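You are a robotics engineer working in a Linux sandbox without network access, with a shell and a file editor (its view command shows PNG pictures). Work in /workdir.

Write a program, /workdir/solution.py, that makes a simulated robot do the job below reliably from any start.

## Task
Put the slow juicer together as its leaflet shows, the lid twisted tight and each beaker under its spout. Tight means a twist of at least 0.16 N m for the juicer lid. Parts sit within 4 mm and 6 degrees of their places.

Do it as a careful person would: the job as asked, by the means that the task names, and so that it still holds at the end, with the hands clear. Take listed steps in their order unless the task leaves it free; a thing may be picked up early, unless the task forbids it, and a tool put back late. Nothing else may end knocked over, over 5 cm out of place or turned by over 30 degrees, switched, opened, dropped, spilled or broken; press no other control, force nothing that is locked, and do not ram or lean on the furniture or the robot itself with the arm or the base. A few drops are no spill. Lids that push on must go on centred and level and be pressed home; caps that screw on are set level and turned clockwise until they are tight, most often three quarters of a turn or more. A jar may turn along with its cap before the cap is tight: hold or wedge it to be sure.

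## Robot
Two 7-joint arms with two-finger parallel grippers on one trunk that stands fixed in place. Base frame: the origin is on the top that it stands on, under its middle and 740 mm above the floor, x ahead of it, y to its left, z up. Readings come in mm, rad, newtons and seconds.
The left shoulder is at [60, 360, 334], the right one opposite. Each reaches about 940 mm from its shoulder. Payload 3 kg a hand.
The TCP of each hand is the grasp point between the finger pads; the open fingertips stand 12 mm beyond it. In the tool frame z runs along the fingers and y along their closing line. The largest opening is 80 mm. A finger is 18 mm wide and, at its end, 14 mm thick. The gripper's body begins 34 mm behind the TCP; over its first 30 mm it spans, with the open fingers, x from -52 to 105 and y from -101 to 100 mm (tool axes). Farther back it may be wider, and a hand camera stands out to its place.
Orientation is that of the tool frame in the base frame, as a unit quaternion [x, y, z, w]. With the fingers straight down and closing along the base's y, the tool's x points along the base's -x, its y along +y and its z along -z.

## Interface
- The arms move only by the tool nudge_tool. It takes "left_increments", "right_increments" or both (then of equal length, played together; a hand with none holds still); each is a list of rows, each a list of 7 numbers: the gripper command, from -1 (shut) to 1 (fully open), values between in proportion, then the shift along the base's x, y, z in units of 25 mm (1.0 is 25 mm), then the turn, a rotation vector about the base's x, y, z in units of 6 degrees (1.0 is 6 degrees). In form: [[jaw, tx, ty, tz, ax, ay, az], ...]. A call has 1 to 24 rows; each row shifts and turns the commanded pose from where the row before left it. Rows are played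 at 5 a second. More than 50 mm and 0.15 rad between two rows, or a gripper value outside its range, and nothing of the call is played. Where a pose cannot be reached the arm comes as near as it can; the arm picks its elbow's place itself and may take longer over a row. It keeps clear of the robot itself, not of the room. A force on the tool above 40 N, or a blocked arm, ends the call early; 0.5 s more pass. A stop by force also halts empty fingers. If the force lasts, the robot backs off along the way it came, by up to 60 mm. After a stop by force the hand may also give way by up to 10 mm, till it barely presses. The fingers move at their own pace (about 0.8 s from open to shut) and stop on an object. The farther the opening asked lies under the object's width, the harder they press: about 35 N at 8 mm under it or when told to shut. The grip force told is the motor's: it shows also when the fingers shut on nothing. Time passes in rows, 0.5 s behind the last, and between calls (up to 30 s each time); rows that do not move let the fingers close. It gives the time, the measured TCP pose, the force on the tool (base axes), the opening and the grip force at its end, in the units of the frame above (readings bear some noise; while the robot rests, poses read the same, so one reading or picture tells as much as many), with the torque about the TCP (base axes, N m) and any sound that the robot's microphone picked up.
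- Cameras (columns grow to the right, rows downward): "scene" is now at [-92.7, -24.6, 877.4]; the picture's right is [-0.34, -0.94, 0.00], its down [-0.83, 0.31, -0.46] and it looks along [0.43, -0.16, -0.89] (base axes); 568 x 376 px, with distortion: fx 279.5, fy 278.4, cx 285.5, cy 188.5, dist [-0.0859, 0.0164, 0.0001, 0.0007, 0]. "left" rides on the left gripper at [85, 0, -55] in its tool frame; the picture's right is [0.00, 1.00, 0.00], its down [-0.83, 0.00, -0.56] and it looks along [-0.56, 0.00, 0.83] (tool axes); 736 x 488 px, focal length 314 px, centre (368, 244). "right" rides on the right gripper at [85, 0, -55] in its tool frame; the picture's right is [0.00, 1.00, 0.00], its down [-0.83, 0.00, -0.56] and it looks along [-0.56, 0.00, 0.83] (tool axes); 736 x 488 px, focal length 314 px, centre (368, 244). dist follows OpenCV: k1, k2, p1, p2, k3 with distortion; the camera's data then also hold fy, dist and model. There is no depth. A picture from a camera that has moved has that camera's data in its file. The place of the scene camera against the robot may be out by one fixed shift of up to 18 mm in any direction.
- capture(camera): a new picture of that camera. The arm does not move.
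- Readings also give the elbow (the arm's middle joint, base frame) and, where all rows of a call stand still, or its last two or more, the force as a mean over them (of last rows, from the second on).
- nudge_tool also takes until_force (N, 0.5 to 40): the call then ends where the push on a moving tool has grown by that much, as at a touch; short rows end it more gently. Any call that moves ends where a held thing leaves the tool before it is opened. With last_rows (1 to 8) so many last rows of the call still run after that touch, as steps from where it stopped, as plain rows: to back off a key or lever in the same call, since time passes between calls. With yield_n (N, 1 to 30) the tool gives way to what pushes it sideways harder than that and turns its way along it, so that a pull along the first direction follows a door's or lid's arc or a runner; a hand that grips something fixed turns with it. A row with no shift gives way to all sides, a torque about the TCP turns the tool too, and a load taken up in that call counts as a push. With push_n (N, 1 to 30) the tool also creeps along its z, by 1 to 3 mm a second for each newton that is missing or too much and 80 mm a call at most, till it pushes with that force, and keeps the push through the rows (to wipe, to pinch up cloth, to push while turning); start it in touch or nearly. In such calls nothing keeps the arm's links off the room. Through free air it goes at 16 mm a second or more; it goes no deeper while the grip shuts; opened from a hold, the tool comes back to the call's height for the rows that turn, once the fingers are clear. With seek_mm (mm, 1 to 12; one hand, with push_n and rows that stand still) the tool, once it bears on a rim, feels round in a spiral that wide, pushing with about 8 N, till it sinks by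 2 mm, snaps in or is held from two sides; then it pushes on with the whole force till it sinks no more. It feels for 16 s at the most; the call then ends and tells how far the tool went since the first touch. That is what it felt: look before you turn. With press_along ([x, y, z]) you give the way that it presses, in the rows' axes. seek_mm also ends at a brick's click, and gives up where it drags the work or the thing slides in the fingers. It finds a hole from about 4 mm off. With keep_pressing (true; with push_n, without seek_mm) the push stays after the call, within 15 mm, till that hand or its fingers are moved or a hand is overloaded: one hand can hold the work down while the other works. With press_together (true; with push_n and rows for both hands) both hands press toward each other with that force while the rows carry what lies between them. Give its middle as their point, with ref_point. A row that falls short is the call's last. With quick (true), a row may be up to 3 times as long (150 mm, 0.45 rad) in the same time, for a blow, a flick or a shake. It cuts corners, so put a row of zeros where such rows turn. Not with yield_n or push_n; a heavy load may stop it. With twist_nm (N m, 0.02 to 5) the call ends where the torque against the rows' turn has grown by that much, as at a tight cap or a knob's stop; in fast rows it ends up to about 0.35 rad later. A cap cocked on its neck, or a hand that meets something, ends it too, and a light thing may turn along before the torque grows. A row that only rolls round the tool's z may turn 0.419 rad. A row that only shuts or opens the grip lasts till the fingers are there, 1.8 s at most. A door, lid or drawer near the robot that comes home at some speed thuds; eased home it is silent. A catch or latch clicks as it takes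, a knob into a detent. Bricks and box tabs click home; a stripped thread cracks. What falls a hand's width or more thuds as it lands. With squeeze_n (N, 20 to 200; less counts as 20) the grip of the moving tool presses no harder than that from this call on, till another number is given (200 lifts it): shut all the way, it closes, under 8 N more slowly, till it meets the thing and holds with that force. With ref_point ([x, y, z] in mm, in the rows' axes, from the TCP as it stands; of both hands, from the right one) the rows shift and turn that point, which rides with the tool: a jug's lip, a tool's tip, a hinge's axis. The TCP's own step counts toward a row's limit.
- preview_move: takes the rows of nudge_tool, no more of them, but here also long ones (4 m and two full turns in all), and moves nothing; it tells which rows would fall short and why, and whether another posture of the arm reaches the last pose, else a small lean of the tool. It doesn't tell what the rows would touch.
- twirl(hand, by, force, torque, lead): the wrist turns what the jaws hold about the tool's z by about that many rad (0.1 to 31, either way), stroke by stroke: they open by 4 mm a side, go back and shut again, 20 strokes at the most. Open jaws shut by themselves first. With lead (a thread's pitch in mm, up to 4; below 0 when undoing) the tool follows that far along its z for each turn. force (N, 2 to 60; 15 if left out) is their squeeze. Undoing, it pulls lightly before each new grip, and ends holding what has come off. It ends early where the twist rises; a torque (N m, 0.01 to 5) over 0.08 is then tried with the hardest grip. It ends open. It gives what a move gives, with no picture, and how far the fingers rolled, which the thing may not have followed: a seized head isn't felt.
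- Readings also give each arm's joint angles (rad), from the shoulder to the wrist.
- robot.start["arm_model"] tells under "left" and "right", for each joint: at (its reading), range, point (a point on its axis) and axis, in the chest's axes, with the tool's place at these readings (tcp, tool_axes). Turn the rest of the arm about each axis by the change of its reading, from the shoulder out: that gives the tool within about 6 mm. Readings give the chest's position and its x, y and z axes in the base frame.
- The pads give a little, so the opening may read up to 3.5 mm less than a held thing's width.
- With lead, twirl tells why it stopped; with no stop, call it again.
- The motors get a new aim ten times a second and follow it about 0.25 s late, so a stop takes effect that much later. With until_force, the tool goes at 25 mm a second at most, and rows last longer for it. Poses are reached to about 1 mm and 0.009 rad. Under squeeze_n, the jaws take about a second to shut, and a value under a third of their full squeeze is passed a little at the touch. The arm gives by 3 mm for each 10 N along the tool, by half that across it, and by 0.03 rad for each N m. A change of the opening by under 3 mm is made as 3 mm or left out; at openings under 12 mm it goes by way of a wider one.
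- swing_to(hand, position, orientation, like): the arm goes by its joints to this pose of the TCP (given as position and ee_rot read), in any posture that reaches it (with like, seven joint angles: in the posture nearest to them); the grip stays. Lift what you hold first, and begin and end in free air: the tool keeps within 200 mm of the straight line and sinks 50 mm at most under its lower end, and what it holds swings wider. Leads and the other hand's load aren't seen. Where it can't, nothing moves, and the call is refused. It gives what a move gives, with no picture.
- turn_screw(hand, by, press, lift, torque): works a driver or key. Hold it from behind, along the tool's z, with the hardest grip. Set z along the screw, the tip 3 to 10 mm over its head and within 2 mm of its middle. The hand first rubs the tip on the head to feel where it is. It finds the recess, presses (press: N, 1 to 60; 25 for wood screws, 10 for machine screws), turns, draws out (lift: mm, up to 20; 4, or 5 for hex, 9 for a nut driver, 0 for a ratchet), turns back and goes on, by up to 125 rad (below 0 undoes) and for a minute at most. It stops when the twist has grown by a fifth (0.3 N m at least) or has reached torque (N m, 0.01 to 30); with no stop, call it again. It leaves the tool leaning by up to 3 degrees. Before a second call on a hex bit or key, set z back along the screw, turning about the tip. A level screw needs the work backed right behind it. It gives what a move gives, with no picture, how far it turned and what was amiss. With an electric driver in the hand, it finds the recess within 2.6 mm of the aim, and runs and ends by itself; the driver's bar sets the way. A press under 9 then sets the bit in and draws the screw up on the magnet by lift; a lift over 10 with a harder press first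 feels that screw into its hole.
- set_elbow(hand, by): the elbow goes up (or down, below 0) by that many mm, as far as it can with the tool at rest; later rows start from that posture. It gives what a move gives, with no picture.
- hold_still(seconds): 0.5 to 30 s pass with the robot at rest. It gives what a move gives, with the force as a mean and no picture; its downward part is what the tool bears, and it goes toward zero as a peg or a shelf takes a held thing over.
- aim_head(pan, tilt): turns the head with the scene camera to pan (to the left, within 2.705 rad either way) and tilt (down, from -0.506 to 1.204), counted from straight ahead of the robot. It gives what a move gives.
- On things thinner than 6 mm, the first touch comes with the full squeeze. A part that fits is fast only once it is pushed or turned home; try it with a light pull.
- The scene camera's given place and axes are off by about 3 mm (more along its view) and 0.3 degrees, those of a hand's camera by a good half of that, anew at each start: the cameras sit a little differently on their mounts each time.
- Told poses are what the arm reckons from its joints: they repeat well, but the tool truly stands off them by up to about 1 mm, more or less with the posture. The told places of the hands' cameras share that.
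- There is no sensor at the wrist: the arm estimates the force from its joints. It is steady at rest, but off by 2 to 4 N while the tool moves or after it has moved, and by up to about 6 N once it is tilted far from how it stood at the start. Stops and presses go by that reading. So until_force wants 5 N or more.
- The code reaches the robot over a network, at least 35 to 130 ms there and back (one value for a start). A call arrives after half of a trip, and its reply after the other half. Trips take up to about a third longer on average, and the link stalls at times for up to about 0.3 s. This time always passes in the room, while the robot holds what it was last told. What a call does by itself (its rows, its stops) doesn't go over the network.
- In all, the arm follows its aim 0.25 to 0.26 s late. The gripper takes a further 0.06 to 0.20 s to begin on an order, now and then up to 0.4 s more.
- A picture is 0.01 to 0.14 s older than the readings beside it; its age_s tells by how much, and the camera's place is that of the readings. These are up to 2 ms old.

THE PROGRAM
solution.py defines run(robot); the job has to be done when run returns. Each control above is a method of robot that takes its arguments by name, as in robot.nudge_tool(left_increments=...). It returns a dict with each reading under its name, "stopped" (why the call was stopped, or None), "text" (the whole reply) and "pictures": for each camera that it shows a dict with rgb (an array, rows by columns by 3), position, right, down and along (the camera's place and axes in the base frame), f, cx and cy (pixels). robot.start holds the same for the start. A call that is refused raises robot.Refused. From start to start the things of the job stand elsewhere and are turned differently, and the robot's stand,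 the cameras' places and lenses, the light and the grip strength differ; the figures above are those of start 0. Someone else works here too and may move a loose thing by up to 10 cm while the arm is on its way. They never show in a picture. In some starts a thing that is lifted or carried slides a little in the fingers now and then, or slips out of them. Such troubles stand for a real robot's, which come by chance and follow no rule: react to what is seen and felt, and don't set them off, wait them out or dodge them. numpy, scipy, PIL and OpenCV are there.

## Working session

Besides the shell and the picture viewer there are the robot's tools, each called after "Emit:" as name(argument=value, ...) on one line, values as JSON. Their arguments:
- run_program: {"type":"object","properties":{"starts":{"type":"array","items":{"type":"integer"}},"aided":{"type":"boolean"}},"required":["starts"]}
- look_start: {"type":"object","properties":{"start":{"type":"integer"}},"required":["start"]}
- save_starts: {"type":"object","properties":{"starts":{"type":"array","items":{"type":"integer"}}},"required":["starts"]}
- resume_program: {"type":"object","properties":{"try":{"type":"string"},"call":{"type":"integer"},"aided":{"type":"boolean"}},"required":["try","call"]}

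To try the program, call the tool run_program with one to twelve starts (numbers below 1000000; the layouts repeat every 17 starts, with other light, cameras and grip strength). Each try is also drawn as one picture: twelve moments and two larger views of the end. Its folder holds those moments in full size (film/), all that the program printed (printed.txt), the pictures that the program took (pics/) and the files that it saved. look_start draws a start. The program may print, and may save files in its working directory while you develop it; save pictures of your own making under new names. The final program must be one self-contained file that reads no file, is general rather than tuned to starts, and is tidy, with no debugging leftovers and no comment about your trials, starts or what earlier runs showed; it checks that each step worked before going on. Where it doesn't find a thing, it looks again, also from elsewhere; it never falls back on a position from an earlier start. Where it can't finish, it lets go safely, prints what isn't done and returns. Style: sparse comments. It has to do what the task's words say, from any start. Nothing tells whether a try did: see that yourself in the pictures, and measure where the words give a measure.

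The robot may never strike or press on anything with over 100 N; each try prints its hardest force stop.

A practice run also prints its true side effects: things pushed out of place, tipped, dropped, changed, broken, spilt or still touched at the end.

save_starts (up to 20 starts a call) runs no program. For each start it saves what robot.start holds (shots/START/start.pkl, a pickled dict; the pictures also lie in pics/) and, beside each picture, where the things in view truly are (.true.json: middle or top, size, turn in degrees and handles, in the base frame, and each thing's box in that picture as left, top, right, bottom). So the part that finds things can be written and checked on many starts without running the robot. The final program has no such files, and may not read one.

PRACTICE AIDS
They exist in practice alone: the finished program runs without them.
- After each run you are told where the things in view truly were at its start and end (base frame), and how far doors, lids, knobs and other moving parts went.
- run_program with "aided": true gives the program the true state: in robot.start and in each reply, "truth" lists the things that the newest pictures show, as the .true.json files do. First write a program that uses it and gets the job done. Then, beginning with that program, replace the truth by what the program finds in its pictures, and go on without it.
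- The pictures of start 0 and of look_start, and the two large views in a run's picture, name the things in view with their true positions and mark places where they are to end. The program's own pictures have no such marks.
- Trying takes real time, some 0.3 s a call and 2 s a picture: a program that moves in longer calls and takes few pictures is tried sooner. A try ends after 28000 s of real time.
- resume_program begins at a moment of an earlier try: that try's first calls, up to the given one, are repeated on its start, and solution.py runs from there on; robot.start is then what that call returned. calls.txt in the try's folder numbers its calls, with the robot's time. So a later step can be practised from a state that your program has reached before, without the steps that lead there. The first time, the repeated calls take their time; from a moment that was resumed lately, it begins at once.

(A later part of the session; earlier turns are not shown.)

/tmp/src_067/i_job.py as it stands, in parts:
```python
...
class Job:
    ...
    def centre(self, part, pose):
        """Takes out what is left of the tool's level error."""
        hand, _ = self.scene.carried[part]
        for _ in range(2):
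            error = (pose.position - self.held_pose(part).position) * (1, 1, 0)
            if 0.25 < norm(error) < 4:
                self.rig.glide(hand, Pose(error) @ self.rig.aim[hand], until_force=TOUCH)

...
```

Emit:
resume_program(try="066_start59", call=199, aided=true)

```text
start 59: the program ran to its end; ended at 269 s after 0 calls; force stops 0; side effects: none; picture: runs/072_start59/film.png
truly, at the start (base frame, mm): juicer base middle [372.0, -85.0, 67.0], turned -90.0 degrees; juice beaker middle [378.0, 430.0, 38.0], turned -124.0 degrees; foam strainer middle [225.0, 379.0, 12.0], turned 19.0 degrees; pulp beaker middle [477.0, 399.0, 40.0], turned 5.0 degrees; shaft seal middle [295.0, 119.0, 5.0], turned -79.0 degrees; wiper cage middle [169.0, 231.0, 29.0], turned -32.0 degrees; pusher middle [198.0, -272.0, 41.0], turned -98.0 degrees; sieve cone middle [172.0, -59.0, 35.0], turned -123.0 degrees; auger middle [259.0, -431.0, 37.0], turned -180.0 degrees; juicing bowl middle [421.0, 196.0, 25.0], turned -87.0 degrees; hopper middle [501.0, -437.0, 18.0], turned -21.0 degrees; juicer lid middle [565.0, -260.0, 46.0], turned -151.0 degrees; juicer leaflet middle [636.0, 185.0, 133.0], turned -90.0 degrees
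truly, at the end (base frame, mm): juicer base middle [372.0, -85.0, 67.0], turned -90.0 degrees; juice beaker middle [373.0, -187.0, 45.0], turned -19.0 degrees; foam strainer middle [372.0, -188.0, 79.0], turned -72.0 degrees; pulp beaker middle [371.0, 17.0, 47.0], turned -25.0 degrees; shaft seal middle [295.0, 119.0, 5.0], turned -79.0 degrees; wiper cage middle [169.0, 231.0, 29.0], turned -32.0 degrees; pusher middle [198.0, -272.0, 41.0], turned -98.0 degrees; sieve cone middle [172.0, -59.0, 35.0], turned -123.0 degrees; juicing bowl middle [421.0, 196.0, 25.0], turned -87.0 degrees; juicer lid middle [565.0, -260.0, 46.0], turned -151.0 degrees
None
['left_position: [397.0, 359.8, 671.3]', 'left_force: [1.1, -2.2, 0.4]', 'left_grasp_force: 0.0', 'right_position: [371.4, -186.7, 200.5]', 'right_force: [0.4, -0.5, -1.9]', 'right_grasp_force: 0.0']
```

Emit:
resume_program(try="066_start59", call=227, aided=true)

```text
start 59: the program ran to its end; ended at 306 s after 0 calls; force stops 0; side effects: jc bowl is still touched; picture: runs/073_start59/film.png
truly, at the start (base frame, mm): juicer base middle [372.0, -85.0, 67.0], turned -90.0 degrees; juice beaker middle [378.0, 430.0, 38.0], turned -124.0 degrees; foam strainer middle [225.0, 379.0, 12.0], turned 19.0 degrees; pulp beaker middle [477.0, 399.0, 40.0], turned 5.0 degrees; shaft seal middle [295.0, 119.0, 5.0], turned -79.0 degrees; wiper cage middle [169.0, 231.0, 29.0], turned -32.0 degrees; pusher middle [198.0, -272.0, 41.0], turned -98.0 degrees; sieve cone middle [172.0, -59.0, 35.0], turned -123.0 degrees; auger middle [259.0, -431.0, 37.0], turned -180.0 degrees; juicing bowl middle [421.0, 196.0, 25.0], turned -87.0 degrees; hopper middle [501.0, -437.0, 18.0], turned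 -21.0 degrees; juicer lid middle [565.0, -260.0, 46.0], turned -151.0 degrees; juicer leaflet middle [636.0, 185.0, 133.0], turned -90.0 degrees
truly, at the end (base frame, mm): juicer base middle [372.0, -85.0, 67.0], turned -90.0 degrees; juice beaker middle [373.0, -187.0, 45.0], turned -19.0 degrees; foam strainer middle [372.0, -188.0, 79.0], turned -72.0 degrees; pulp beaker middle [371.0, 17.0, 47.0], turned -25.0 degrees; shaft seal middle [295.0, 119.0, 5.0], turned -79.0 degrees; wiper cage middle [169.0, 231.0, 29.0], turned -32.0 degrees; pusher middle [198.0, -272.0, 41.0], turned -98.0 degrees; sieve cone middle [172.0, -59.0, 35.0], turned -123.0 degrees; auger middle [259.0, -431.0, 37.0], turned -180.0 degrees; juicing bowl middle [381.0, -86.0, 125.0], turned -90.0 degrees; hopper middle [501.0, -437.0, 18.0], turned -21.0 degrees; juicer lid middle [565.0, -260.0, 46.0], turned -151.0 degrees; juicer leaflet middle [636.0, 185.0, 133.0], turned -90.0 degrees
None
['left_position: [400.8, -37.2, 140.6]', 'left_force: [-0.4, -1.2, 1.2]', 'left_grasp_force: 24.0', 'right_position: [396.9, -360.0, 670.8]', 'right_force: [0.5, 1.5, -0.2]', 'right_grasp_force: 0.0']
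```

Emit:
resume_program(try="066_start59", call=270, aided=true)

```text
start 59: the program ran to its end; ended at 353 s after 0 calls; force stops 0; side effects: jc seal is still touched; picture: runs/074_start59/film.png
truly, at the start (base frame, mm): juicer base middle [372.0, -85.0, 67.0], turned -90.0 degrees; juice beaker middle [378.0, 430.0, 38.0], turned -124.0 degrees; foam strainer middle [225.0, 379.0, 12.0], turned 19.0 degrees; pulp beaker middle [477.0, 399.0, 40.0], turned 5.0 degrees; shaft seal middle [295.0, 119.0, 5.0], turned -79.0 degrees; wiper cage middle [169.0, 231.0, 29.0], turned -32.0 degrees; pusher middle [198.0, -272.0, 41.0], turned -98.0 degrees; sieve cone middle [172.0, -59.0, 35.0], turned -123.0 degrees; auger middle [259.0, -431.0, 37.0], turned -180.0 degrees; juicing bowl middle [421.0, 196.0, 25.0], turned -87.0 degrees; hopper middle [501.0, -437.0, 18.0], turned -21.0 degrees; juicer lid middle [565.0, -260.0, 46.0], turned -151.0 degrees; juicer leaflet middle [636.0, 185.0, 133.0], turned -90.0 degrees
truly, at the end (base frame, mm): juicer base middle [372.0, -85.0, 67.0], turned -90.0 degrees; juice beaker middle [373.0, -187.0, 45.0], turned -19.0 degrees; foam strainer middle [372.0, -188.0, 79.0], turned -72.0 degrees; pulp beaker middle [371.0, 17.0, 47.0], turned -25.0 degrees; shaft seal middle [372.0, -86.0, 170.0], turned -169.0 degrees; wiper cage middle [169.0, 231.0, 29.0], turned -32.0 degrees; pusher middle [198.0, -272.0, 41.0], turned -98.0 degrees; sieve cone middle [172.0, -59.0, 35.0], turned -123.0 degrees; auger middle [259.0, -431.0, 37.0], turned -180.0 degrees; juicing bowl middle [381.0, -86.0, 125.0], turned -90.0 degrees; hopper middle [501.0, -437.0, 18.0], turned -21.0 degrees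; juicer lid middle [565.0, -260.0, 46.0], turned -151.0 degrees; juicer leaflet middle [636.0, 185.0, 133.0], turned -90.0 degrees
None
['left_position: [397.1, 359.8, 671.2]', 'left_force: [1.4, -1.4, -1.1]', 'left_grasp_force: 0.1', 'right_position: [371.8, -87.3, 178.9]', 'right_force: [0.5, -0.2, -0.9]', 'right_grasp_force: 2.8']
```

Emit:
resume_program(try="066_start59", call=271, aided=true)

```text
start 59: the program ran to its end; ended at 357 s after 0 calls; force stops 0; side effects: jc seal is still touched; picture: runs/075_start59/film.png
truly, at the start (base frame, mm): juicer base middle [372.0, -85.0, 67.0], turned -90.0 degrees; juice beaker middle [378.0, 430.0, 38.0], turned -124.0 degrees; foam strainer middle [225.0, 379.0, 12.0], turned 19.0 degrees; pulp beaker middle [477.0, 399.0, 40.0], turned 5.0 degrees; shaft seal middle [295.0, 119.0, 5.0], turned -79.0 degrees; wiper cage middle [169.0, 231.0, 29.0], turned -32.0 degrees; pusher middle [198.0, -272.0, 41.0], turned -98.0 degrees; sieve cone middle [172.0, -59.0, 35.0], turned -123.0 degrees; auger middle [259.0, -431.0, 37.0], turned -180.0 degrees; juicing bowl middle [421.0, 196.0, 25.0], turned -87.0 degrees; hopper middle [501.0, -437.0, 18.0], turned -21.0 degrees; juicer lid middle [565.0, -260.0, 46.0], turned -151.0 degrees; juicer leaflet middle [636.0, 185.0, 133.0], turned -90.0 degrees
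truly, at the end (base frame, mm): juicer base middle [372.0, -85.0, 67.0], turned -90.0 degrees; juice beaker middle [373.0, -187.0, 45.0], turned -19.0 degrees; foam strainer middle [372.0, -188.0, 79.0], turned -72.0 degrees; pulp beaker middle [371.0, 17.0, 47.0], turned -25.0 degrees; shaft seal middle [372.0, -86.0, 109.0], turned -169.0 degrees; wiper cage middle [169.0, 231.0, 29.0], turned -32.0 degrees; pusher middle [198.0, -272.0, 41.0], turned -98.0 degrees; sieve cone middle [172.0, -59.0, 35.0], turned -123.0 degrees; auger middle [259.0, -431.0, 37.0], turned -180.0 degrees; juicing bowl middle [381.0, -86.0, 125.0], turned -90.0 degrees; hopper middle [501.0, -437.0, 18.0], turned -21.0 degrees; juicer lid middle [565.0, -260.0, 46.0], turned -151.0 degrees; juicer leaflet middle [636.0, 185.0, 133.0], turned -90.0 degrees
stopped in row 16 (right hand): the force on the tool changed by as much as was asked; the commanded pose now lies on the row's line, as far along as the tool got
['left_position: [397.1, 359.9, 671.3]', 'left_force: [1.2, -1.5, -1.1]', 'left_grasp_force: 0.1', 'right_position: [371.6, -86.9, 117.9]', 'right_force: [0.2, 1.1, 1.2]', 'right_grasp_force: 42.6', "stopped in row 16 (right hand): the force on the tool changed by as much as was asked; the commanded pose now lies on the row's line, as far along as the tool got"]
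```

Emit:
resume_program(try="066_start59", call=273, aided=true)

```text
start 59: the program ran to its end; ended at 360 s after 0 calls; force stops 0; side effects: none; picture: runs/076_start59/film.png
truly, at the start (base frame, mm): juicer base middle [372.0, -85.0, 67.0], turned -90.0 degrees; juice beaker middle [378.0, 430.0, 38.0], turned -124.0 degrees; foam strainer middle [225.0, 379.0, 12.0], turned 19.0 degrees; pulp beaker middle [477.0, 399.0, 40.0], turned 5.0 degrees; shaft seal middle [295.0, 119.0, 5.0], turned -79.0 degrees; wiper cage middle [169.0, 231.0, 29.0], turned -32.0 degrees; pusher middle [198.0, -272.0, 41.0], turned -98.0 degrees; sieve cone middle [172.0, -59.0, 35.0], turned -123.0 degrees; auger middle [259.0, -431.0, 37.0], turned -180.0 degrees; juicing bowl middle [421.0, 196.0, 25.0], turned -87.0 degrees; hopper middle [501.0, -437.0, 18.0], turned -21.0 degrees; juicer lid middle [565.0, -260.0, 46.0], turned -151.0 degrees; juicer leaflet middle [636.0, 185.0, 133.0], turned -90.0 degrees
truly, at the end (base frame, mm): juicer base middle [372.0, -85.0, 67.0], turned -90.0 degrees; juice beaker middle [373.0, -187.0, 45.0], turned -19.0 degrees; foam strainer middle [372.0, -188.0, 79.0], turned -72.0 degrees; pulp beaker middle [371.0, 17.0, 47.0], turned -25.0 degrees; shaft seal middle [371.0, -85.0, 109.0], turned -170.0 degrees; wiper cage middle [169.0, 231.0, 29.0], turned -32.0 degrees; pusher middle [198.0, -272.0, 41.0], turned -98.0 degrees; sieve cone middle [172.0, -59.0, 35.0], turned -123.0 degrees; auger middle [259.0, -431.0, 37.0], turned -180.0 degrees; juicing bowl middle [380.0, -86.0, 125.0], turned -90.0 degrees; hopper middle [501.0, -437.0, 18.0], turned -21.0 degrees; juicer lid middle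 [565.0, -260.0, 46.0], turned -151.0 degrees; juicer leaflet middle [636.0, 185.0, 133.0], turned -90.0 degrees
None
['left_position: [397.1, 359.8, 671.3]', 'left_force: [1.1, -1.5, -0.8]', 'left_grasp_force: 0.0', 'right_position: [371.6, -86.8, 118.8]', 'right_force: [0.3, 1.2, -0.1]', 'right_grasp_force: 0.0']
```

```bash
cd /workdir && cat > solution.py <<'EOF'
def run(robot):
    print(robot.start["stopped"])
    print([l for l in robot.start["text"].splitlines() if "stop" in l or "right_" in l])
EOF
ls runs/066_start59/pics | grep -E "^(26|27)"; cat dev/show.py
```

```text
264_left.json
264_left.png
273_right.json
273_right.png
275_right.json
275_right.png
277_right.json
277_right.png
import sys; sys.path.insert(0,'/workdir/dev')
from lib import *
from PIL import Image
run=sys.argv[1]; ns=[int(a) for a in sys.argv[2].split(',')]; box=[int(a) for a in sys.argv[3].split(',')] if len(sys.argv)>3 else [0,0,736,488]
F=picfiles(run); cols=int(sys.argv[4]) if len(sys.argv)>4 else 3; W=1500//cols; H=int(W*(box[3]-box[1])/(box[2]-box[0]))
ims=[]
for n in ns:
    im=np.array(Image.open(F[n-1]).convert('RGB').crop(box).resize((W,H),Image.BICUBIC)); cv2.putText(im,str(n),(5,22),0,.7,(255,255,0),2); ims.append(im)
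while len(ims)%cols: ims.append(ims[0]*0)
Image.fromarray(np.vstack([np.hstack(ims[i:i+cols]) for i in range(0,len(ims),cols)])).save('/tmp/show.png')
```

Emit:
resume_program(try="066_start59", call=274, aided=true)

```text
start 59: the program ran to its end; ended at 361 s after 0 calls; force stops 0; side effects: none; picture: runs/077_start59/film.png
truly, at the start (base frame, mm): juicer base middle [372.0, -85.0, 67.0], turned -90.0 degrees; juice beaker middle [378.0, 430.0, 38.0], turned -124.0 degrees; foam strainer middle [225.0, 379.0, 12.0], turned 19.0 degrees; pulp beaker middle [477.0, 399.0, 40.0], turned 5.0 degrees; shaft seal middle [295.0, 119.0, 5.0], turned -79.0 degrees; wiper cage middle [169.0, 231.0, 29.0], turned -32.0 degrees; pusher middle [198.0, -272.0, 41.0], turned -98.0 degrees; sieve cone middle [172.0, -59.0, 35.0], turned -123.0 degrees; auger middle [259.0, -431.0, 37.0], turned -180.0 degrees; juicing bowl middle [421.0, 196.0, 25.0], turned -87.0 degrees; hopper middle [501.0, -437.0, 18.0], turned -21.0 degrees; juicer lid middle [565.0, -260.0, 46.0], turned -151.0 degrees; juicer leaflet middle [636.0, 185.0, 133.0], turned -90.0 degrees
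truly, at the end (base frame, mm): juicer base middle [372.0, -85.0, 67.0], turned -90.0 degrees; juice beaker middle [373.0, -187.0, 45.0], turned -19.0 degrees; foam strainer middle [372.0, -188.0, 79.0], turned -72.0 degrees; pulp beaker middle [371.0, 17.0, 47.0], turned -25.0 degrees; shaft seal middle [371.0, -85.0, 109.0], turned -170.0 degrees; wiper cage middle [169.0, 231.0, 29.0], turned -32.0 degrees; pusher middle [198.0, -272.0, 41.0], turned -98.0 degrees; sieve cone middle [172.0, -59.0, 35.0], turned -123.0 degrees; auger middle [259.0, -431.0, 37.0], turned -180.0 degrees; juicing bowl middle [380.0, -86.0, 125.0], turned -90.0 degrees; hopper middle [501.0, -437.0, 18.0], turned -21.0 degrees; juicer lid middle [565.0, -260.0, 46.0], turned -151.0 degrees; juicer leaflet middle [636.0, 185.0, 133.0], turned -90.0 degrees
None
['right_position: [371.1, -87.3, 188.6]', 'right_ee_rot: [-0.608, 0.794, 0.001, -0.002]', 'right_force: [0.5, 1.2, -1.0]', 'right_torque: [-0.25, 0.15, -0.12]', 'right_opening: 56.6', 'right_grasp_force: 0.1', 'right_joint angles: [0.407, -0.157, 0.323, 2.663, 0.087, 0.632, -0.651]', 'right_elbow: [75.0, -324.8, 657.9]']
```

```bash
cd /workdir && grep -h "^STOP" runs/0[4-6]*/debug.txt | grep -v "held thing left" | cut -c1-260 | head -20; grep -l "^STOP.*force" runs/*/debug.txt; python - <<'EOF'
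import glob
for f in sorted(glob.glob('/workdir/runs/06[67]_*/calls.txt')):
    L=[l.split() for l in open(f)]
    t=[0]+[float(l[1]) for l in L]
    s=[(l[3][0].upper() if l[3][0]!='n' else 'n') for l in L]
    d=[round(t[i+1]-t[i],1) for i in range(len(L))]
    # seal: P C n C n(centre..) n(lower) n n n C
    out=[]
    for i in range(len(L)-5):
        if s[i]=='n' and 3.3<d[i]<4.6 and s[i+1:i+5]==['n','n','n','C']:
            out.append((i+1,d[i:i+4]))
    print(f.split('/')[-2],out)
EOF
```

```text
STOP nudge_tool {'until_force': 10} [[-0.5549999999999999, 0.0, 0.0, -0.08533333434770618, -1.1065880159486632, 0.6388888888856312, -1.9005641927735425e-09]] stopped in row 6 (right hand): the force on the tool passed its limit at 43 N (the readings are from a
STOP nudge_tool {} [[-1.0, 0.2867361996948557, 0.48667116880518224, 1.4251869638078085, 0.0, 0.0, 0.0]] stopped in row 2 (right hand): the force on the tool passed its limit at 40 N (the readings are from after the stop); the commanded pose is now the measured
STOP nudge_tool {'until_force': 10} [[-1.0, 0.0, 0.0, -0.10133333685592069, 0.903525331485014, -0.9035253315472743, 3.2262941520371954e-09]] stopped in row 15 (left hand): the arm was blocked (hand on something outside); the commanded pose is now the measured 
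STOP nudge_tool {'until_force': 6} [[-1.0, 0.0, 0.0, -0.32, 0.0, 0.0, 0.0]] stopped in row 3 (left hand): the arm was blocked (hand on something outside); the commanded pose is now the measured one 137.3
STOP nudge_tool {'until_force': 10} [[-1.0, 0.0, 0.0, -0.1064546199122711, -0.9035253316396703, -0.9035253313926171, -2.3900898899454368e-09]] stopped in row 15 (right hand): the arm was blocked (hand on something outside); the commanded pose is now the measur
STOP nudge_tool {'until_force': 6} [[-1.0, 0.0, 0.0, -0.32, 0.0, 0.0, 0.0]] stopped in row 4 (right hand): the arm was blocked (hand on something outside); the commanded pose is now the measured one 145.4
STOP nudge_tool {'until_force': 10} [[-0.5549999999999999, 0.0, 0.0, -0.04220195438624539, -0.3235238063505537, 1.20740728286873, -1.0120787776076744e-09]] stopped in row 5 (right hand): the arm was blocked (hand on something outside); the commanded pose is no
STOP nudge_tool {'until_force': 10} [[0.5625, 0.0, 0.0, -0.1435205508496847, 0.9259731659353272, -0.9259731657437258, 4.151302785448803e-10]] stopped in row 1 (right hand): the arm was blocked (forearm on something outside); the commanded pose is now the measu
STOP nudge_tool {} [[-1.0, 0.0, 0.0, 1.3333333333333335, 0.0, 0.0, 0.0]] stopped in row 2 (right hand): the arm was blocked (forearm on something outside); the commanded pose is now the measured one 289.1
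STOP nudge_tool {} [[-1.0, 0.0, 0.0, 1.3333333333333335, 0.0, 0.0, 0.0]] stopped in row 3 (right hand): the arm was blocked (forearm on something outside); the commanded pose is now the measured one 533.9
STOP nudge_tool {'until_force': 10} [[-1.0, 0.0, 0.0, -0.5063133572388079, -3.377543829050432e-10, -1.2962962962962958, -9.46637358979951e-09]] stopped in row 1 (right hand): the arm was blocked (forearm on something outside); the commanded pose is now the mea
STOP nudge_tool {} [[1.0, 0.0, 0.0, 1.3333333333333335, 0.0, 0.0, 0.0]] stopped in row 2 (right hand): the arm was blocked (forearm on something outside); the commanded pose is now the measured one 192.0
STOP nudge_tool {'squeeze_n': 200} [[0.4833333333333334, 0.0, 0.0, 0.0, 0.0, 0.0, 0.0]] stopped in row 1 (left hand): the force on the tool passed its limit at 40 N (the readings are from after the stop); the commanded pose is now the measured one 503.3
STOP nudge_tool {'until_force': 10} [[0.5625, 0.0, 0.0, -0.4929803371225382, 0.6547619041263715, -1.1340808862751186, 4.254852118976408e-09]] stopped in row 3 (right hand): the arm was blocked (forearm on something outside); the commanded pose is now the measu
STOP nudge_tool {} [[-1.0, 0.0, 0.0, 1.3333333333333335, 0.0, 0.0, 0.0]] stopped in row 3 (right hand): the arm was blocked (forearm on something outside); the commanded pose is now the measured one 354.2
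STOP nudge_tool {'until_force': 10} [[-1.0, 0.0, 0.0, -0.5552021346305865, 0.6481481482152662, -1.1226255233855216, 3.9939918982924004e-10]] stopped in row 1 (right hand): the arm was blocked (forearm on something outside); the commanded pose is now the measur
runs/056_start12/debug.txt
runs/056_start5/debug.txt
runs/056_start9/debug.txt
runs/057_start12/debug.txt
runs/057_start5/debug.txt
runs/059_start2/debug.txt
runs/060_start42/debug.txt
runs/060_start47/debug.txt
runs/061_start2/debug.txt
runs/064_start5/debug.txt
066_start59 [(227, [3.4, 0.8, 0.9, 1.6]), (271, [3.8, 0.8, 1.8, 1.5])]
066_start60 [(237, [3.5, 0.9, 0.9, 1.6]), (286, [4.1, 0.8, 1.5, 1.6])]
066_start61 [(237, [3.4, 0.8, 0.9, 1.6]), (275, [3.7, 0.8, 1.4, 1.6]), (696, [4.5, 0.8, 1.2, 1.8])]
067_start62 [(238, [3.5, 0.8, 0.9, 1.6]), (318, [4.2, 0.8, 1.4, 1.6])]
067_start63 [(244, [3.5, 0.8, 1.0, 1.5]), (286, [3.6, 0.8, 1.2, 1.6])]
067_start64 [(275, [3.6, 0.7, 1.0, 1.6])]
067_start65 [(280, [3.4, 0.7, 1.0, 1.5]), (330, [4.0, 0.7, 1.0, 1.5])]
067_start66 [(245, [3.6, 0.7, 1.0, 1.5]), (294, [3.7, 0.8, 1.4, 1.6])]
067_start67 [(303, [3.4, 0.8, 0.9, 1.6]), (354, [4.0, 0.7, 1.4, 1.5])]
067_start68 [(317, [3.4, 0.8, 0.9, 1.6]), (389, [4.1, 0.7, 1.0, 1.6])]
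```

```bash
cd /workdir && python - <<'EOF'
L=[l.split() for l in open('runs/067_start68/calls.txt')]
t0=0;out=[]
for n,t,_,name in L:
    t=float(t); out.append(f"{n}{name[0].upper() if name[0]!='n' else 'n'}{t-t0:.1f}"+(f"@{t:.0f}" if name=='capture' else '')); t0=t
print(' '.join(out[470:800]))
EOF
grep -E "^twist|lid|cage|sieve" runs/068_start68/debug.txt | tail -50
```

```text
471n0.8 472n5.6 473n1.2 474n0.8 475n1.4 476n1.5 477n1.3 478n1.5 479C0.1@636 480n0.8 481S4.1 482S1.6 483n1.0 484S2.2 485S1.4 486S1.6 487P0.0 488C0.1@648 489n4.5 490C0.0@653 491n2.5 492C0.0@656 493n1.7 494n1.6 495n1.4 496C0.0@660 497S1.5 498S1.3 499n1.1 500S0.9 501n1.2 502S0.9 503n1.1 504S0.9 505n1.2 506S0.9 507n1.4 508S0.9 509n1.3 510S1.0 511n1.3 512S1.0 513n1.5 514S0.9 515n1.6 516S0.8 517n1.5 518S0.8 519n1.6 520S0.8 521n1.5 522S0.8 523n1.2 524S0.8 525n1.1 526S0.8 527P0.1 528C0.0@694 529n1.1 530n0.8 531n1.4 532S0.8 533n1.1 534S0.8 535n1.2 536S0.8 537n1.2 538S0.8 539P0.0 540C0.1@704 541S1.6 542S1.7 543S1.7 544S1.7 545S1.7 546C0.0@712 547S1.9 548S1.8 549C0.0@716 550n3.8 551S1.7 552P0.1 553C0.0@722 554n4.5 555C0.1@726 556n2.4 557C0.0@729 558n1.8 559n1.6 560n1.3 561C0.1@734 562n1.2 563S0.9 564n1.2 565S0.8 566n1.1 567S0.8 568n1.2 569S0.8 570n1.3 571S0.8 572n1.1 573S1.1 574n1.3 575S1.1 576n1.2 577S1.1 578P0.1 579C0.0@751 580n5.3 581n2.2 582n0.7 583n1.2 584n2.5 585S2.4 586S2.3 587C0.2@767 588S1.8 589S1.7 590C0.1@771 591S3.7 592S1.6 593n1.3 594S2.6 595S1.3 596P0.0 597C0.1@782 598n4.6 599C0.1@786 600n2.3 601C0.1@789 602n1.2 603n1.5 604n1.4 605C0.2@793 606n1.4 607S0.9 608n0.9 609S0.9 610n1.1 611S0.9 612n1.1 613S0.8 614n1.4 615S0.8 616n1.4 617S0.8 618n1.5 619S0.8 620n1.4 621S0.8 622P0.1 623C0.0@810 624n5.3 625n2.2 626n0.7 627n1.0 628n2.5 629S2.6 630S1.9 631n1.0 632S2.7 633P0.0 634C0.1@830 635n4.4 636C0.1@834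 637n2.4 638C0.1@837 639n1.6 640n1.6 641n1.3 642C0.1@842 643n2.0 644S0.9 645n1.5 646S0.8 647n1.7 648S0.8 649n1.5 650S0.8 651n1.5 652S0.8 653n1.6 654S0.7 655P0.1 656C0.0@856 657n1.5 658C0.1@858 659n0.9 660n0.7 661n0.8 662n2.8 663n0.7 664n1.0 665n0.7 666n0.8 667n1.2 668n0.7 669n1.0 670n1.3 671n0.7 672n1.0 673n0.7 674n0.8 675n2.0 676n1.1 677n0.8 678n0.7 679n0.8 680n2.0 681n1.1 682n0.8 683n0.7 684n0.8 685n2.0 686n1.1 687n0.8 688n0.8 689n0.7 690n1.9 691n0.7 692n1.0 693n1.6 694C0.0@895 695n0.8 696S2.6 697S2.3 698n1.1 699S2.6 700P0.0 701C0.0@904 702n4.5 703C0.1@909 704n2.4 705C0.1@912 706n1.8 707n1.5 708n1.4 709C0.0@916 710n1.8 711S0.8 712n1.4 713S0.8 714n1.4 715S0.8 716n1.3 717S0.9 718n1.3 719S0.9 720n1.3 721S0.9 722n1.3 723S0.8 724n1.4 725S0.8 726n1.4 727S0.8 728n1.4 729S0.8 730P0.1 731C0.0@939 732n1.6 733C0.1@940 734n1.0 735n0.8 736n0.8 737n4.0 738n1.5 739n1.6 740n1.6 741n1.5 742n1.6 743n1.5 744n1.6 745n0.9 746n1.0 747n1.0 748n0.9 749n1.0 750n0.9 751n1.2 752n0.7 753n1.9 754n1.6 755C0.0@969 756n0.8 757n1.8 758S2.0 759S1.9 760P0.1 761C0.0@976 762n2.2 763C0.1@978 764n2.5 765C0.0@980 766n1.8 767n2.1 768n1.5 769n1.6 770n1.5 771n1.6 772n1.5 773n1.6 774n1.1 775n1.1 776n1.0 777n0.9 778n1.1 779n0.8 780n0.9 781n2.0 782n0.7 783n1.2 784n0.9 785n1.0 786n0.7 787n2.0 788n1.5 789C0.1@1011 790n0.8 791n2.0 792S2.4 793P0.1 794C0.0@1016 795n4.5 796C0.0@1020 797n2.5 798C0.0@1023 799n5.6 800n1.6
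  85 stands cage err [-0.7 -0.1 -0. ] yaw 0.51 0.66
  86 hold cage err [-0.2  0.4 -0.2] yaw 0.56 0.7 [-0.5 -0.1 -0.6]
  87 hold cage err [-0.9  0.  -0.8] yaw -0.33 0.53 [-0.1 -0.3  0.3]
  88 hold cage err [-0.9  0.7 -0.5] yaw -0.32 lean 0.32 0.57 [-0.2 -0.   0.2]
lowered cage [ 0.2  0.8 -0.1] [ 0.6 -0.2  0.7]
  89 seated cage err [-0.7 -0.3  0. ] yaw -0.27 0.58
PLACE cage [ 0.  1. -0.] 0.0 -0.05 off ('truly', array([0., 2., 0.]), 180.0)
PLAN sieve left 0 -15.0 3.48 [  0.   0. 140.] None 662.6
  90 spot sieve err [ 0.4 -1.   0. ] 0.76
  91 spot sieve err [ 1.3 -0.8 -0. ] 0.71
  92 stands sieve err [ 1.1 -0.5 -0. ] 0.61
  93 hold sieve err [-0.1 -0.7 -0.6] 0.62 [-0.2 -1.  -0.2]
  94 hold sieve err [ 0.4  0.3 -0.3] lean 0.37 0.62 [ 0.2 -0.3  0.1]
  95 hold sieve err [ 0.7 -0.3  0.4] lean 0.43 0.62 [ 0.  -0.5  0.1]
lowered sieve [0.7 0.2 0.3] [ 0.1 -0.9  1.6]
  96 seated sieve err [0.5 0.2 0. ] 0.6
PLACE sieve [-1.5 -1.  -0. ] 0.0 0.0 off ('truly', array([-1., -1.,  0.]), -38.0)
PLAN lid right 0 0.0 0.38 [  0.   0. 140.] None 872.3
  110 spot lid err [-0.3 -0.4 -0. ] 0.65
  111 spot lid err [-0.5 -0.3 -0. ] 0.58
  112 stands lid err [-0.4 -0.2 -0. ] 0.48
  113 hold lid err [-0.1 -0.4  0.3] 0.47 [-0.1  0.3 -0.1]
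  114 hold lid err [ 0.6  0.2 -0.6] 0.43 [-0.6  0.2 -0.7]
  115 hold lid err [-0.2  0.5 -0.9] 0.45 [0.  0.5 0.1]
lowered lid [ 0.1 -0.1  8.9] [ 2.6 -0.9 -0.3]
lowered lid [-0.5  1.9  9.5] [ 1.5 -0.6  1.2]
lowered lid [ 0.6 -1.5  8.4] [ 0.5 -0.5 -0.2]
lowered lid [1.5 0.8 8.4] [ 0.3 -0.9 -0.7]
lowered lid [-1.  -0.7  9.6] [ 1.8  0.4 -1.5]
  116 hold lid err [-0.   0.1 -0.9] tilt 1 0.43 [-1.3  0.2  0.5]
  117 hold lid err [-0.9  0.9 -1.4] tilt 1 0.45 [ 0.2  0.4 -0.5]
lowered lid [0.5 0.7 8.3] [ 0.1 -1.2 -1.1]
lowered lid [-0.3  1.1  2.9] [ 1.5 -0.5 -0.7]
twist 20.0 0.29 1.88 [-1.4 -0.8  3.8] [ 360.9 -185.   219.7]
twist 40.0 0.15 1.48 [ 0.4 -0.9  2.3] [ 360.7 -185.1  219.3]
twist 60.0 0.17 1.38 [-1.6  0.1  4.1] [ 360.9 -185.3  219.2]
twist 80.0 0.18 1.18 [-2.4 -0.2  2.3] [ 361.3 -185.7  219. ]
twist 100.0 0.05 0.38 [-0.8 -0.6  0.3] [ 360.6 -185.6  218.2]
twist 120.0 0.17 -0.03 [-3.  -2.3  4.1] [ 360.6 -185.6  217.8]
twist 140.0 0.21 -0.33 [-4.4 -0.8  4.9] [ 360.7 -185.2  217.5]
twist 148.0 0.18 -0.53 [-1.7  0.   1.4] [ 360.5 -185.2  217.3]
twist 156.0 0.23 -0.92 [-2.  -0.4  3.4] [ 360.1 -184.8  216.9]
twist 164.0 0.41 -0.83 [-3.3  1.9  5.4] [ 360.6 -185.   217. ]
twist 172.0 0.39 -1.02 [-3.3  0.4  5.4] [ 360.6 -185.   216.8]
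twist 180.0 0.42 -1.12 [-2.3 -0.5  2. ] [ 360.5 -184.8  216.7]
twist 188.0 0.86 -0.91 [-1.2  2.7  4.9] [ 361.1 -184.5  216.9]
twist 196.0 0.66 -1.01 [-0.7  0.3  3.4] [ 361.  -184.3  216.8]
  118 seated lid err [-0.8 -0.   0. ] 0.57
PLACE lid [-1.4 -0.2 -0. ] 0.0 0.0 tight ('truly', array([-1.,  1.,  0.]), 149.0)
  133 stands lid err [ 0.5 -0.2 -0. ] 0.81
```

Emit:
resume_program(try="067_start68", call=755, aided=true)

```text
start 68: the program ran to its end; ended at 969 s after 0 calls; force stops 0; side effects: none; picture: runs/078_start68/film.png
truly, at the start (base frame, mm): juicer base middle [359.0, -185.0, 67.0], turned -90.0 degrees; juice beaker middle [476.0, 270.0, 38.0], turned -67.0 degrees; foam strainer middle [169.0, 264.0, 12.0], turned -3.0 degrees; pulp beaker middle [323.0, 280.0, 40.0], turned 107.0 degrees; shaft seal middle [107.0, -72.0, 5.0], turned 42.0 degrees; wiper cage middle [210.0, 137.0, 29.0], turned -166.0 degrees; sieve cone middle [165.0, -249.0, 35.0], turned -173.0 degrees; juicing bowl middle [383.0, 113.0, 25.0], turned -85.0 degrees; hopper middle [607.0, -465.0, 18.0], turned 50.0 degrees; juicer lid middle [437.0, -428.0, 46.0], turned 122.0 degrees; juicer leaflet middle [636.0, 85.0, 133.0], turned -90.0 degrees
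truly, at the end (base frame, mm): juicer base middle [359.0, -185.0, 67.0], turned -90.0 degrees; juice beaker middle [359.0, -287.0, 45.0], turned 40.0 degrees; foam strainer middle [360.0, -287.0, 79.0], turned -74.0 degrees; pulp beaker middle [359.0, -84.0, 47.0], turned -164.0 degrees; shaft seal middle [358.0, -185.0, 109.0], turned 0.0 degrees; wiper cage middle [359.0, -186.0, 133.0], turned 90.0 degrees; pusher middle [299.0, -714.0, 41.0], turned -171.0 degrees; sieve cone middle [357.0, -185.0, 139.0], turned -129.0 degrees; auger middle [359.0, -185.0, 151.0], turned -30.0 degrees; juicing bowl middle [367.0, -184.0, 125.0], turned -91.0 degrees; hopper middle [607.0, -465.0, 18.0], turned 50.0 degrees; juicer lid middle [359.0, -184.0, 186.0], turned 59.0 degrees; juicer leaflet middle [636.0, 85.0, 133.0], turned -90.0 degrees
None
[]
```

```bash
cd /workdir && for f in runs/05[5]_*/debug.txt runs/06[0-9]_*/debug.txt; do echo "$f lid:$(grep -c 'lowered lid' $f) cage:$(grep -c 'lowered cage' $f) sieve:$(grep -c 'lowered sieve' $f) bowl:$(grep -c 'lowered bowl' $f) seal:$(grep -c 'lowered seal' $f) hop:$(grep -c 'lowered hopper' $f) push:$(grep -c 'lowered pusher' $f) $(grep 'PLACE lid' $f | cut -c1-100 | tr '\n' ' ')"; done; sed -n 1412,1684p /tmp/solution_067.py
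```

```text
runs/055_start36/debug.txt lid:2 cage:1 sieve:1 bowl:5 seal:1 hop:1 push:1 PLACE lid [-1.7 -0.4 -0. ] 0.0 0.0 tight ('truly', array([-1. ,  0.1,  0. ]), 124.0) 
runs/055_start37/debug.txt lid:1 cage:1 sieve:1 bowl:1 seal:1 hop:1 push:1 PLACE lid [-1.8  0.5 -0. ] 0.0 0.0 tight ('truly', array([-1. , -0.1,  0. ]), 33.0) 
runs/055_start38/debug.txt lid:6 cage:1 sieve:1 bowl:1 seal:2 hop:5 push:1 PLACE lid [-0.7  0.2 -0. ] 0.0 0.0 tight ('truly', array([-1. , -0.1,  0. ]), 119.0) 
runs/055_start39/debug.txt lid:1 cage:1 sieve:1 bowl:1 seal:1 hop:3 push:1 PLACE lid [-1.6 -0.  -0. ] 0.0 0.0 tight ('truly', array([-1.,  0.,  0.]), 8.0) 
runs/055_start40/debug.txt lid:7 cage:1 sieve:1 bowl:1 seal:1 hop:15 push:1 PLACE lid [-0.9  0.8 -0. ] 0.0 0.0 tight ('truly', array([-1. ,  0.1,  0. ]), -61.0) 
runs/055_start41/debug.txt lid:1 cage:1 sieve:1 bowl:1 seal:1 hop:1 push:1 PLACE lid [-0.4 -0.3 -0. ] 0.0 0.0 tight ('truly', array([-1., -1.,  0.]), 116.0) 
runs/060_start42/debug.txt lid:1 cage:1 sieve:1 bowl:1 seal:1 hop:1 push:1 PLACE lid [-1.4 -0.1 -0. ] 0.0 0.0 tight ('truly', array([-1.,  0.,  0.]), -78.0) 
runs/060_start43/debug.txt lid:1 cage:1 sieve:1 bowl:1 seal:1 hop:6 push:1 PLACE lid [-1.   0.8 -0. ] 0.0 0.0 tight ('truly', array([-1.,  0.,  0.]), 72.0) 
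runs/060_start44/debug.txt lid:1 cage:1 sieve:1 bowl:3 seal:1 hop:1 push:1 PLACE lid [-0.8 -0.5 -0. ] 0.0 0.0 tight ('truly', array([-1., -1.,  0.]), 70.0) 
runs/060_start45/debug.txt lid:0 cage:1 sieve:1 bowl:22 seal:1 hop:0 push:0 
runs/060_start46/debug.txt lid:4 cage:1 sieve:2 bowl:1 seal:1 hop:1 push:1 PLACE lid [-1.9  0.1 -0. ] 0.0 0.0 tight ('truly', array([-1.1,  0.9,  0. ]), -168.0) 
runs/060_start47/debug.txt lid:6 cage:1 sieve:1 bowl:1 seal:1 hop:1 push:1 PLACE lid [-1.7  0.6 -0. ] 0.0 0.0 tight ('truly', array([-1., -0.,  0.]), -34.0) 
runs/060_start48/debug.txt lid:1 cage:1 sieve:1 bowl:1 seal:1 hop:1 push:1 PLACE lid [-1.   0.8 -0. ] 0.0 0.0 tight ('truly', array([-1.,  0.,  0.]), 135.0) 
runs/060_start49/debug.txt lid:3 cage:1 sieve:1 bowl:1 seal:1 hop:6 push:1 PLACE lid [-0.8  0.8 -0. ] 0.0 0.0 tight ('truly', array([-1.2,  0.8,  0. ]), -76.0) 
runs/061_start1/debug.txt lid:0 cage:0 sieve:0 bowl:0 seal:0 hop:0 push:0 
runs/061_start2/debug.txt lid:0 cage:0 sieve:0 bowl:0 seal:0 hop:0 push:0 
runs/062_start1/debug.txt lid:0 cage:0 sieve:0 bowl:0 seal:0 hop:0 push:0 
runs/062_start3/debug.txt lid:0 cage:0 sieve:0 bowl:0 seal:0 hop:0 push:0 
runs/063_start45/debug.txt lid:1 cage:1 sieve:1 bowl:1 seal:1 hop:1 push:1 PLACE lid [-0.8  0.  -0. ] 0.0 0.0 tight ('truly', array([-1. , -0.1,  0. ]), -174.0) 
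runs/063_start50/debug.txt lid:1 cage:1 sieve:1 bowl:1 seal:1 hop:1 push:1 PLACE lid [-1.6 -0.6 -0. ] 0.0 0.0 tight ('truly', array([-2. , -0.1,  0. ]), 120.0) 
runs/063_start51/debug.txt lid:1 cage:1 sieve:1 bowl:1 seal:1 hop:1 push:1 PLACE lid [-1.7 -1.3 -0. ] 0.0 0.0 tight ('truly', array([-1., -1.,  0.]), -134.0) 
runs/063_start52/debug.txt lid:2 cage:1 sieve:1 bowl:1 seal:1 hop:1 push:1 PLACE lid [-1.8  0.1 -0. ] 0.0 0.0 tight ('truly', array([-2. , -0.9,  0. ]), 24.0) 
runs/063_start53/debug.txt lid:1 cage:1 sieve:1 bowl:1 seal:1 hop:1 push:1 PLACE lid [-0.9 -0.  -0. ] 0.0 0.0 tight ('truly', array([-1. ,  0.1,  0. ]), 103.0) 
runs/063_start54/debug.txt lid:1 cage:1 sieve:1 bowl:1 seal:1 hop:2 push:1 PLACE lid [-1.5 -0.3 -0. ] 0.0 0.0 tight ('truly', array([-1.1,  0.9,  0. ]), -27.0) 
runs/063_start55/debug.txt lid:0 cage:0 sieve:0 bowl:0 seal:0 hop:0 push:0 
runs/063_start56/debug.txt lid:1 cage:1 sieve:1 bowl:1 seal:1 hop:1 push:1 PLACE lid [-1.1  0.1 -0. ] 0.0 0.0 tight ('truly', array([0., 1., 0.]), 9.0) 
runs/063_start57/debug.txt lid:4 cage:1 sieve:1 bowl:1 seal:1 hop:1 push:1 PLACE lid [-1.4  0.9 -0. ] 0.0 0.0 tight ('truly', array([-1. ,  0.1,  0. ]), -16.0) 
runs/063_start58/debug.txt lid:1 cage:1 sieve:1 bowl:1 seal:1 hop:1 push:1 PLACE lid [-1.   0.6 -0. ] 0.0 0.0 tight ('truly', array([-1., -0.,  0.]), 116.0) 
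runs/064_start2/debug.txt lid:0 cage:0 sieve:0 bowl:0 seal:0 hop:0 push:0 
runs/064_start5/debug.txt lid:0 cage:0 sieve:0 bowl:0 seal:0 hop:0 push:0 
runs/065_start55/debug.txt lid:0 cage:0 sieve:0 bowl:0 seal:0 hop:0 push:0 
runs/068_start59/debug.txt lid:1 cage:1 sieve:1 bowl:1 seal:0 hop:6 push:1 PLACE lid [-1.4  0.6 -0. ] 0.0 0.0 tight ('truly', array([-1.,  1.,  0.]), -78.0) 
runs/068_start68/debug.txt lid:7 cage:1 sieve:1 bowl:1 seal:1 hop:1 push:1 PLACE lid [-1.4 -0.2 -0. ] 0.0 0.0 tight ('truly', array([-1.,  1.,  0.]), 149.0) 
# ---------------------------------------------------------------- keeping track of the things

# Places of the right hand's camera, with the hand's turn and lean in degrees; mirrored for the left.
SURVEY = (((390, -330, 500), 0, 32), ((470, -330, 450), 80, 22), ((440, -330, 430), 165, 15), ((290, -30, 470), 50, 28))
SURE = 0.38
LOOSE = (3, 3, 3, 0.04, 0.04, 0.2)
NEARLY_LEVEL = (3, 3, 1.5, 0.003, 0.003, 0.2)
STEADY = (0.5, 0.5, 0.01, 1e-4, 1e-4, 0.01)


def viewpoint(point, yaw, tilt, distance):
    """The tool pose whose camera has the point a little above the picture's middle, clear of the fingers."""
    axes = tool_frame(yaw, tilt)
    return Pose(point - axes @ CAMERA.point(distance * np.array([0, -0.24, 0.97])), axes)


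def halfway(a, b):
    return upright((a.position + b.position) / 2, a.yaw + wrap(b.yaw - a.yaw) / 2)


def levelled(part, pose):
    middle = part.height / 2 * UP
    return upright(pose.point(middle) - middle, pose.yaw * bool(part.period))


class Scene:
    """Where the parts are, as the hands' cameras show."""

    def __init__(self, rig, parts):
        self.rig, self.parts, self.base = rig, parts, parts["base"]
        self.lenses = {hand: Lens() for hand in HANDS}
        self.fitted = {self.base: upright((0, 0, 0))}
        self.carried = {}
        self.missed = {part: [] for part in parts.values()}
        self.shapes = {part: [replace(part), *(toppled(part, *how) for how in part.fallen)] for part in parts.values()}

    def look(self, hand):
        rig, other = self.rig, other_hand(hand)
        reply = rig.call("capture", camera=hand)
        own = arm_spheres(hand, rig.joints(hand))[:np.sum(LINKS[:, 0] < 5)]
        spheres = np.vstack([MAST, own, arm_spheres(other, rig.joints(other))])
        return View(reply["pictures"][hand], self.lenses[hand], rig.read(hand, "opening"), spheres)

    def looks_round(self, point, distance, hands=HANDS):
        """Views of a point from one side after another."""
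        for hand in sorted(hands, key=lambda hand: abs(norm((point - SHOULDER * MIRROR[hand])[:2]) - 450)):
            for yaw in np.array([0, 100, 200, 280, 50, 150]) * DEG * MIRROR[hand][1]:
                for tilt in (10 * DEG, -10 * DEG, 30 * DEG):
                    tool = viewpoint(point, yaw, tilt, distance)
                    if len(postures(hand, tool)):
                        self.rig.park(other_hand(hand))
                        if self.rig.reach(hand, tool):
                            yield self.look(hand)
                            break

    def loose(self):
        return [part for part in self.parts.values() if part not in self.fitted and part.pose]

    def juicer(self):
        return joined(self.base, self.fitted)

    def model(self, part):
        return self.juicer() if part is self.base else part

    def in_hand(self):
        return [replace(opaque(part), pose=self.rig.pose(hand) @ grasp.tool.inverse)
                for part, (hand, grasp) in self.carried.items()]

    def around(self, part):
        """What else stands on the table or is held."""
        standing = self.loose() + ([self.juicer()] if self.base.pose else [])
        return [other for other in standing + self.in_hand() if other.name != part.name]

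    def put(self, part, pose):
        self.parts[part.name].pose = pose
        for member, place in self.fitted.items() if part.name == "base" else ():
            member.pose = pose @ place

    def bounds(self, point=None, reach=0):
        room = self.rig.room
        low, high = np.array([room.back, room.side]), np.array([room.front, room.edge])
        if point is None:
            return low, high
        return np.maximum(low, point[:2] - reach), np.minimum(high, point[:2] + reach)

    def survey(self):
        """Finds the room's bounds and the parts, and learns how the cameras sit."""
        rig, views = self.rig, []
        for hand in sorted(HANDS, key=lambda hand: -rig.pose(hand).position[2]):
            rig.park(hand)
        for hand in HANDS:
            own = [self.look(hand)]
            for spot, yaw, tilt in SURVEY:
                axes = tool_frame(yaw * DEG * MIRROR[hand][1], tilt * DEG)
                if rig.reach(hand, Pose(spot * MIRROR[hand] - axes @ CAMERA.position, axes)):
                    own.append(self.look(hand))
            rig.park(hand)
            learn_wood(own)
            views += own
        measure_room(views, rig.room)
        found = identify(views, self.parts.values(), rig.room, *self.bounds(), [])
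        for part, pose in found.items():
            part.pose = pose
        refined = fit(views, list(found), list(found.values()), others=found, lenses=list(self.lenses.values()))
        for part, pose in zip(found, refined):
            part.pose = pose
        for part in self.parts.values():
            if not part.pose:
                self.find(part)
        for hand in HANDS:
            self.calibrate(hand)

    def calibrate(self, hand):
        """Refines a camera's place, and the base's, with close views from several sides."""
        base, lens, views = self.base, self.lenses[hand], []
        height = max(part.seat[2] + part.height for part in self.fitted) - 54
        for _ in range(2):
            for view in islice(self.looks_round(base.pose.point(height * UP), 270, [hand]), 4 - len(views)):
                before = base.pose
                if self.spot(base, view):
                    views = views + [view] if apart(before, base.pose) < 6 else [view]
        if len(views) > 2:
            lens.doubt = lens.doubt * 0.6
            model, others = self.juicer(), self.around(base)
            turned = best_turn(views, model, base.pose, others)
            self.put(base, fit(views, [model], [turned], others=others, lenses=[lens])[0])

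    def base_stays(self, view):
        """Whether a view agrees with the base's known pose, which it then refines."""
        model, others, known = self.juicer(), self.around(self.base), self.base.pose
        if agreement([view], model, known, others=others)[1] < 0.2:
            return True
        pose, = fit([view], [model], [known], STEADY, others, reaches=(3, 2, 2, 1.5))
        stays = apart(pose, known) < 3 and presence(view, model, pose, others) > 0.27
        if stays and apart(pose, known) < 2:
            self.put(self.base, halfway(known, pose))
        return stays

    def follow_base(self, hand):
        """Measures the base anew. Returns whether it is where it was."""
        before = self.base.pose
        if not self.spot(self.base, self.look(hand)):
            self.find(self.base, before.position, [hand])
        self.calibrate(hand)
        return apart(before, self.base.pose) < 3 and abs(wrap(before.yaw - self.base.pose.yaw)) < 2 * DEG

    def search(self, views, part, low, high):
        """The pose of a part on the table between low and high, away from all else that is known, or None."""
        model, others = self.model(part), self.around(part)
        members = self.fitted if part is self.base else [part]
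        known = [other for other in self.parts.values() if other.pose and other not in members] + self.in_hand()
        standing = [other for other in others if other.pose.position[2] < 20]
        hiding = [bulk(other) for other in known]
        if part.on_side:
            pose = on_its_side(views, part, self.rig.room, low, high, hiding)
        else:
            pose = identify(views, [model], self.rig.room, low, high, standing, hiding).get(model)
        return pose if pose and not belied(views, model, pose, others) else None

    def spot(self, part, view, reach=135):
        """Updates a standing part's pose from a view. Returns whether it shows there or within reach."""
        if part.pose.position[2] > 3:
            pose = self.see_on_juicer(part, part.pose, view)
            part.pose = levelled(part, pose) if pose else part.pose
            return pose is not None
        model, others = self.model(part), self.around(part)
        pose, _ = best_shift([view], model, part.pose, 7, others)
        score = presence(view, model, pose, others)
        if score < SURE:
            moved = self.search([view], part, *self.bounds(part.pose.position, reach))
            if moved and presence(view, model, moved, others) > score + 0.1:
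                pose, score = moved, presence(view, model, moved, others)
        if score > 0.27:
            pose = pose if part is self.base else best_turn([view], model, pose, others, 22 * DEG)
            self.put(part, fit([view], [model], [pose], others=others)[0])
        return score > 0.27

    def stands(self, part, view, blind=True):
        """Whether a view shows a part at its known pose; blind, if it shows too little of that place to tell."""
        others = self.around(part)
        if part in self.fitted:
            others = [other for other in self.fitted if other is not part]
        if agreement([view], part, part.pose, others=others)[1] < 0.25:
            return blind
        pose, _ = best_shift([view], part, part.pose, 2.5, others)
        return presence(view, part, pose, others) > 0.25

    def review(self, view, but):
        """Follows other things in plain view that have been moved."""
        for part in self.loose() + [self.base]:
            model, others = self.model(part), self.around(part)
            if part not in but and agreement([view], model, part.pose, others=others)[1] > 0.7:
                if presence(view, model, best_shift([view], model, part.pose, 7, others)[0], others) < 0.2:
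                    self.spot(part, view)

    def pick_out(self, views, part, point):
        """Gives a part the shape and pose on the table that fit the views best. Returns whether any does."""
        offers, others = [], self.around(part)
        for shape in reversed(self.shapes[part]):
            part.assume(shape)
            pose = None if part.lying and not part.grips else self.search(views, part, *self.bounds(point, 300))
            if pose:
                pose, = fit(views, [self.model(part)], [pose], others=others)
                (score,), share = agreement(views, self.model(part), pose, others=others)
                misses = sum(apart(pose, missed) < 25 for missed in self.missed[part])
                offers.append((score * min(share / 1.2, 1) - 0.08 * misses, shape, pose))
        score, shape, pose = max(offers, key=lambda offer: offer[0], default=(0, None, None))
        if score > 0.23:
            part.assume(shape)
            self.put(part, pose)
        return score > 0.23

    def find(self, part, near=None, hands=HANDS):
        """Looks for a part, standing or lying, round a point and then over the whole table."""
        low, high = self.bounds()
        points = [] if near is None else [at_height(near, 30)]
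        points += [np.array([x, y, 30]) for x in (110, 560, 330) for y in np.linspace(low[1] + 150, high[1] - 130, 4)]
        for point in points:
            views = []
            for view in islice(self.looks_round(point, 400, hands), 3):
                views.append(view)
                if len(views) > 1 and self.pick_out(views, part, point):
                    self.review(view, [part])
                    return
        raise Failure(f"the {part.name} is nowhere to be seen")

    def see_hold(self, part, view):
        """Measures how a carried part sits in the fingers. Returns whether it shows there."""
        hand, grasp = self.carried[part]
        tool = self.rig.pose(hand)
        expected = tool @ grasp.tool.inverse
        model = part
        if grasp.grip.kind == "soft":
            model = squashed(part, grasp.tool.axes[:, 1], self.rig.read(hand, "opening") / grasp.grip.width)
        across, closing = tool.axes[:, 0] * (1, 1, 0), tool.axes[:, 1]
        best, score = None, 0.14
        for reach, swing in ((6, 15), (14, 45)):
            shifts = np.array([a * across + c * closing - down * UP
                               for a in range(-reach, reach + 1) for c in (-1, 0, 1) for down in range(-2, 16)])
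            turns = [angle * DEG * closing for angle in range(-swing, swing + 1, 3)]
            pose = best_near([view], model, expected, shifts, turns, tool.position, bias=6 / reach)
            pose, = fit([view], [model], [pose], LOOSE, reaches=(8, 6, 4, 3, 2, 2))
            if np.arccos(min(pose.axes[:, 2] @ expected.axes[:, 2], 1)) < 1.3 * DEG:
                middle = part.height / 2 * UP
                level = Pose(pose.point(middle) - expected.axes @ middle, expected.axes)
                pose, = fit([view], [model], [level], NEARLY_LEVEL)
            match = agreement([view], model, pose)[0][0]
            if match > score + 0.08:
                best, score = pose, match
            if score > 0.3:
                break
        if best:
            self.carried[part] = hand, Grasp(grasp.grip, best.inverse @ tool)
            self.rig.load[hand] = placed_spheres(tool.inverse @ best, part_spheres(part))
        return best is not None

    def see_on_juicer(self, part, expected, view, least=0.33):
        """The pose of a part that lies about where expected, maybe cocked, or None."""
        others, middle = self.around(part), expected.point(part.height / 2 * UP)
        shifts = np.array([(x, y, z) for x in range(-6, 7) for y in range(-6, 7) for z in range(-4, 18, 2)], float)
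        cocked = [lean * DEG * rot(2, angle * DEG)[0] for lean in (7, 14) for angle in range(0, 360, 45)]
        for turns in ([np.zeros(3)], cocked):
            pose = best_near([view], part, expected, shifts, turns, middle, others)
            pose, = fit([view], [part], [best_turn([view], part, pose, others, 22 * DEG)], LOOSE, others)
            if pose.lean < 1.5 * DEG and abs(pose.position[2] - expected.position[2]) < 2:
                level = upright(at_height(pose.position, expected.position[2]), pose.yaw)
                pose, = fit([view], [part], [level], others=others)
            score = agreement([view], part, pose, others=others)[0][0]
            if score > least:
                return pose
        return None
```

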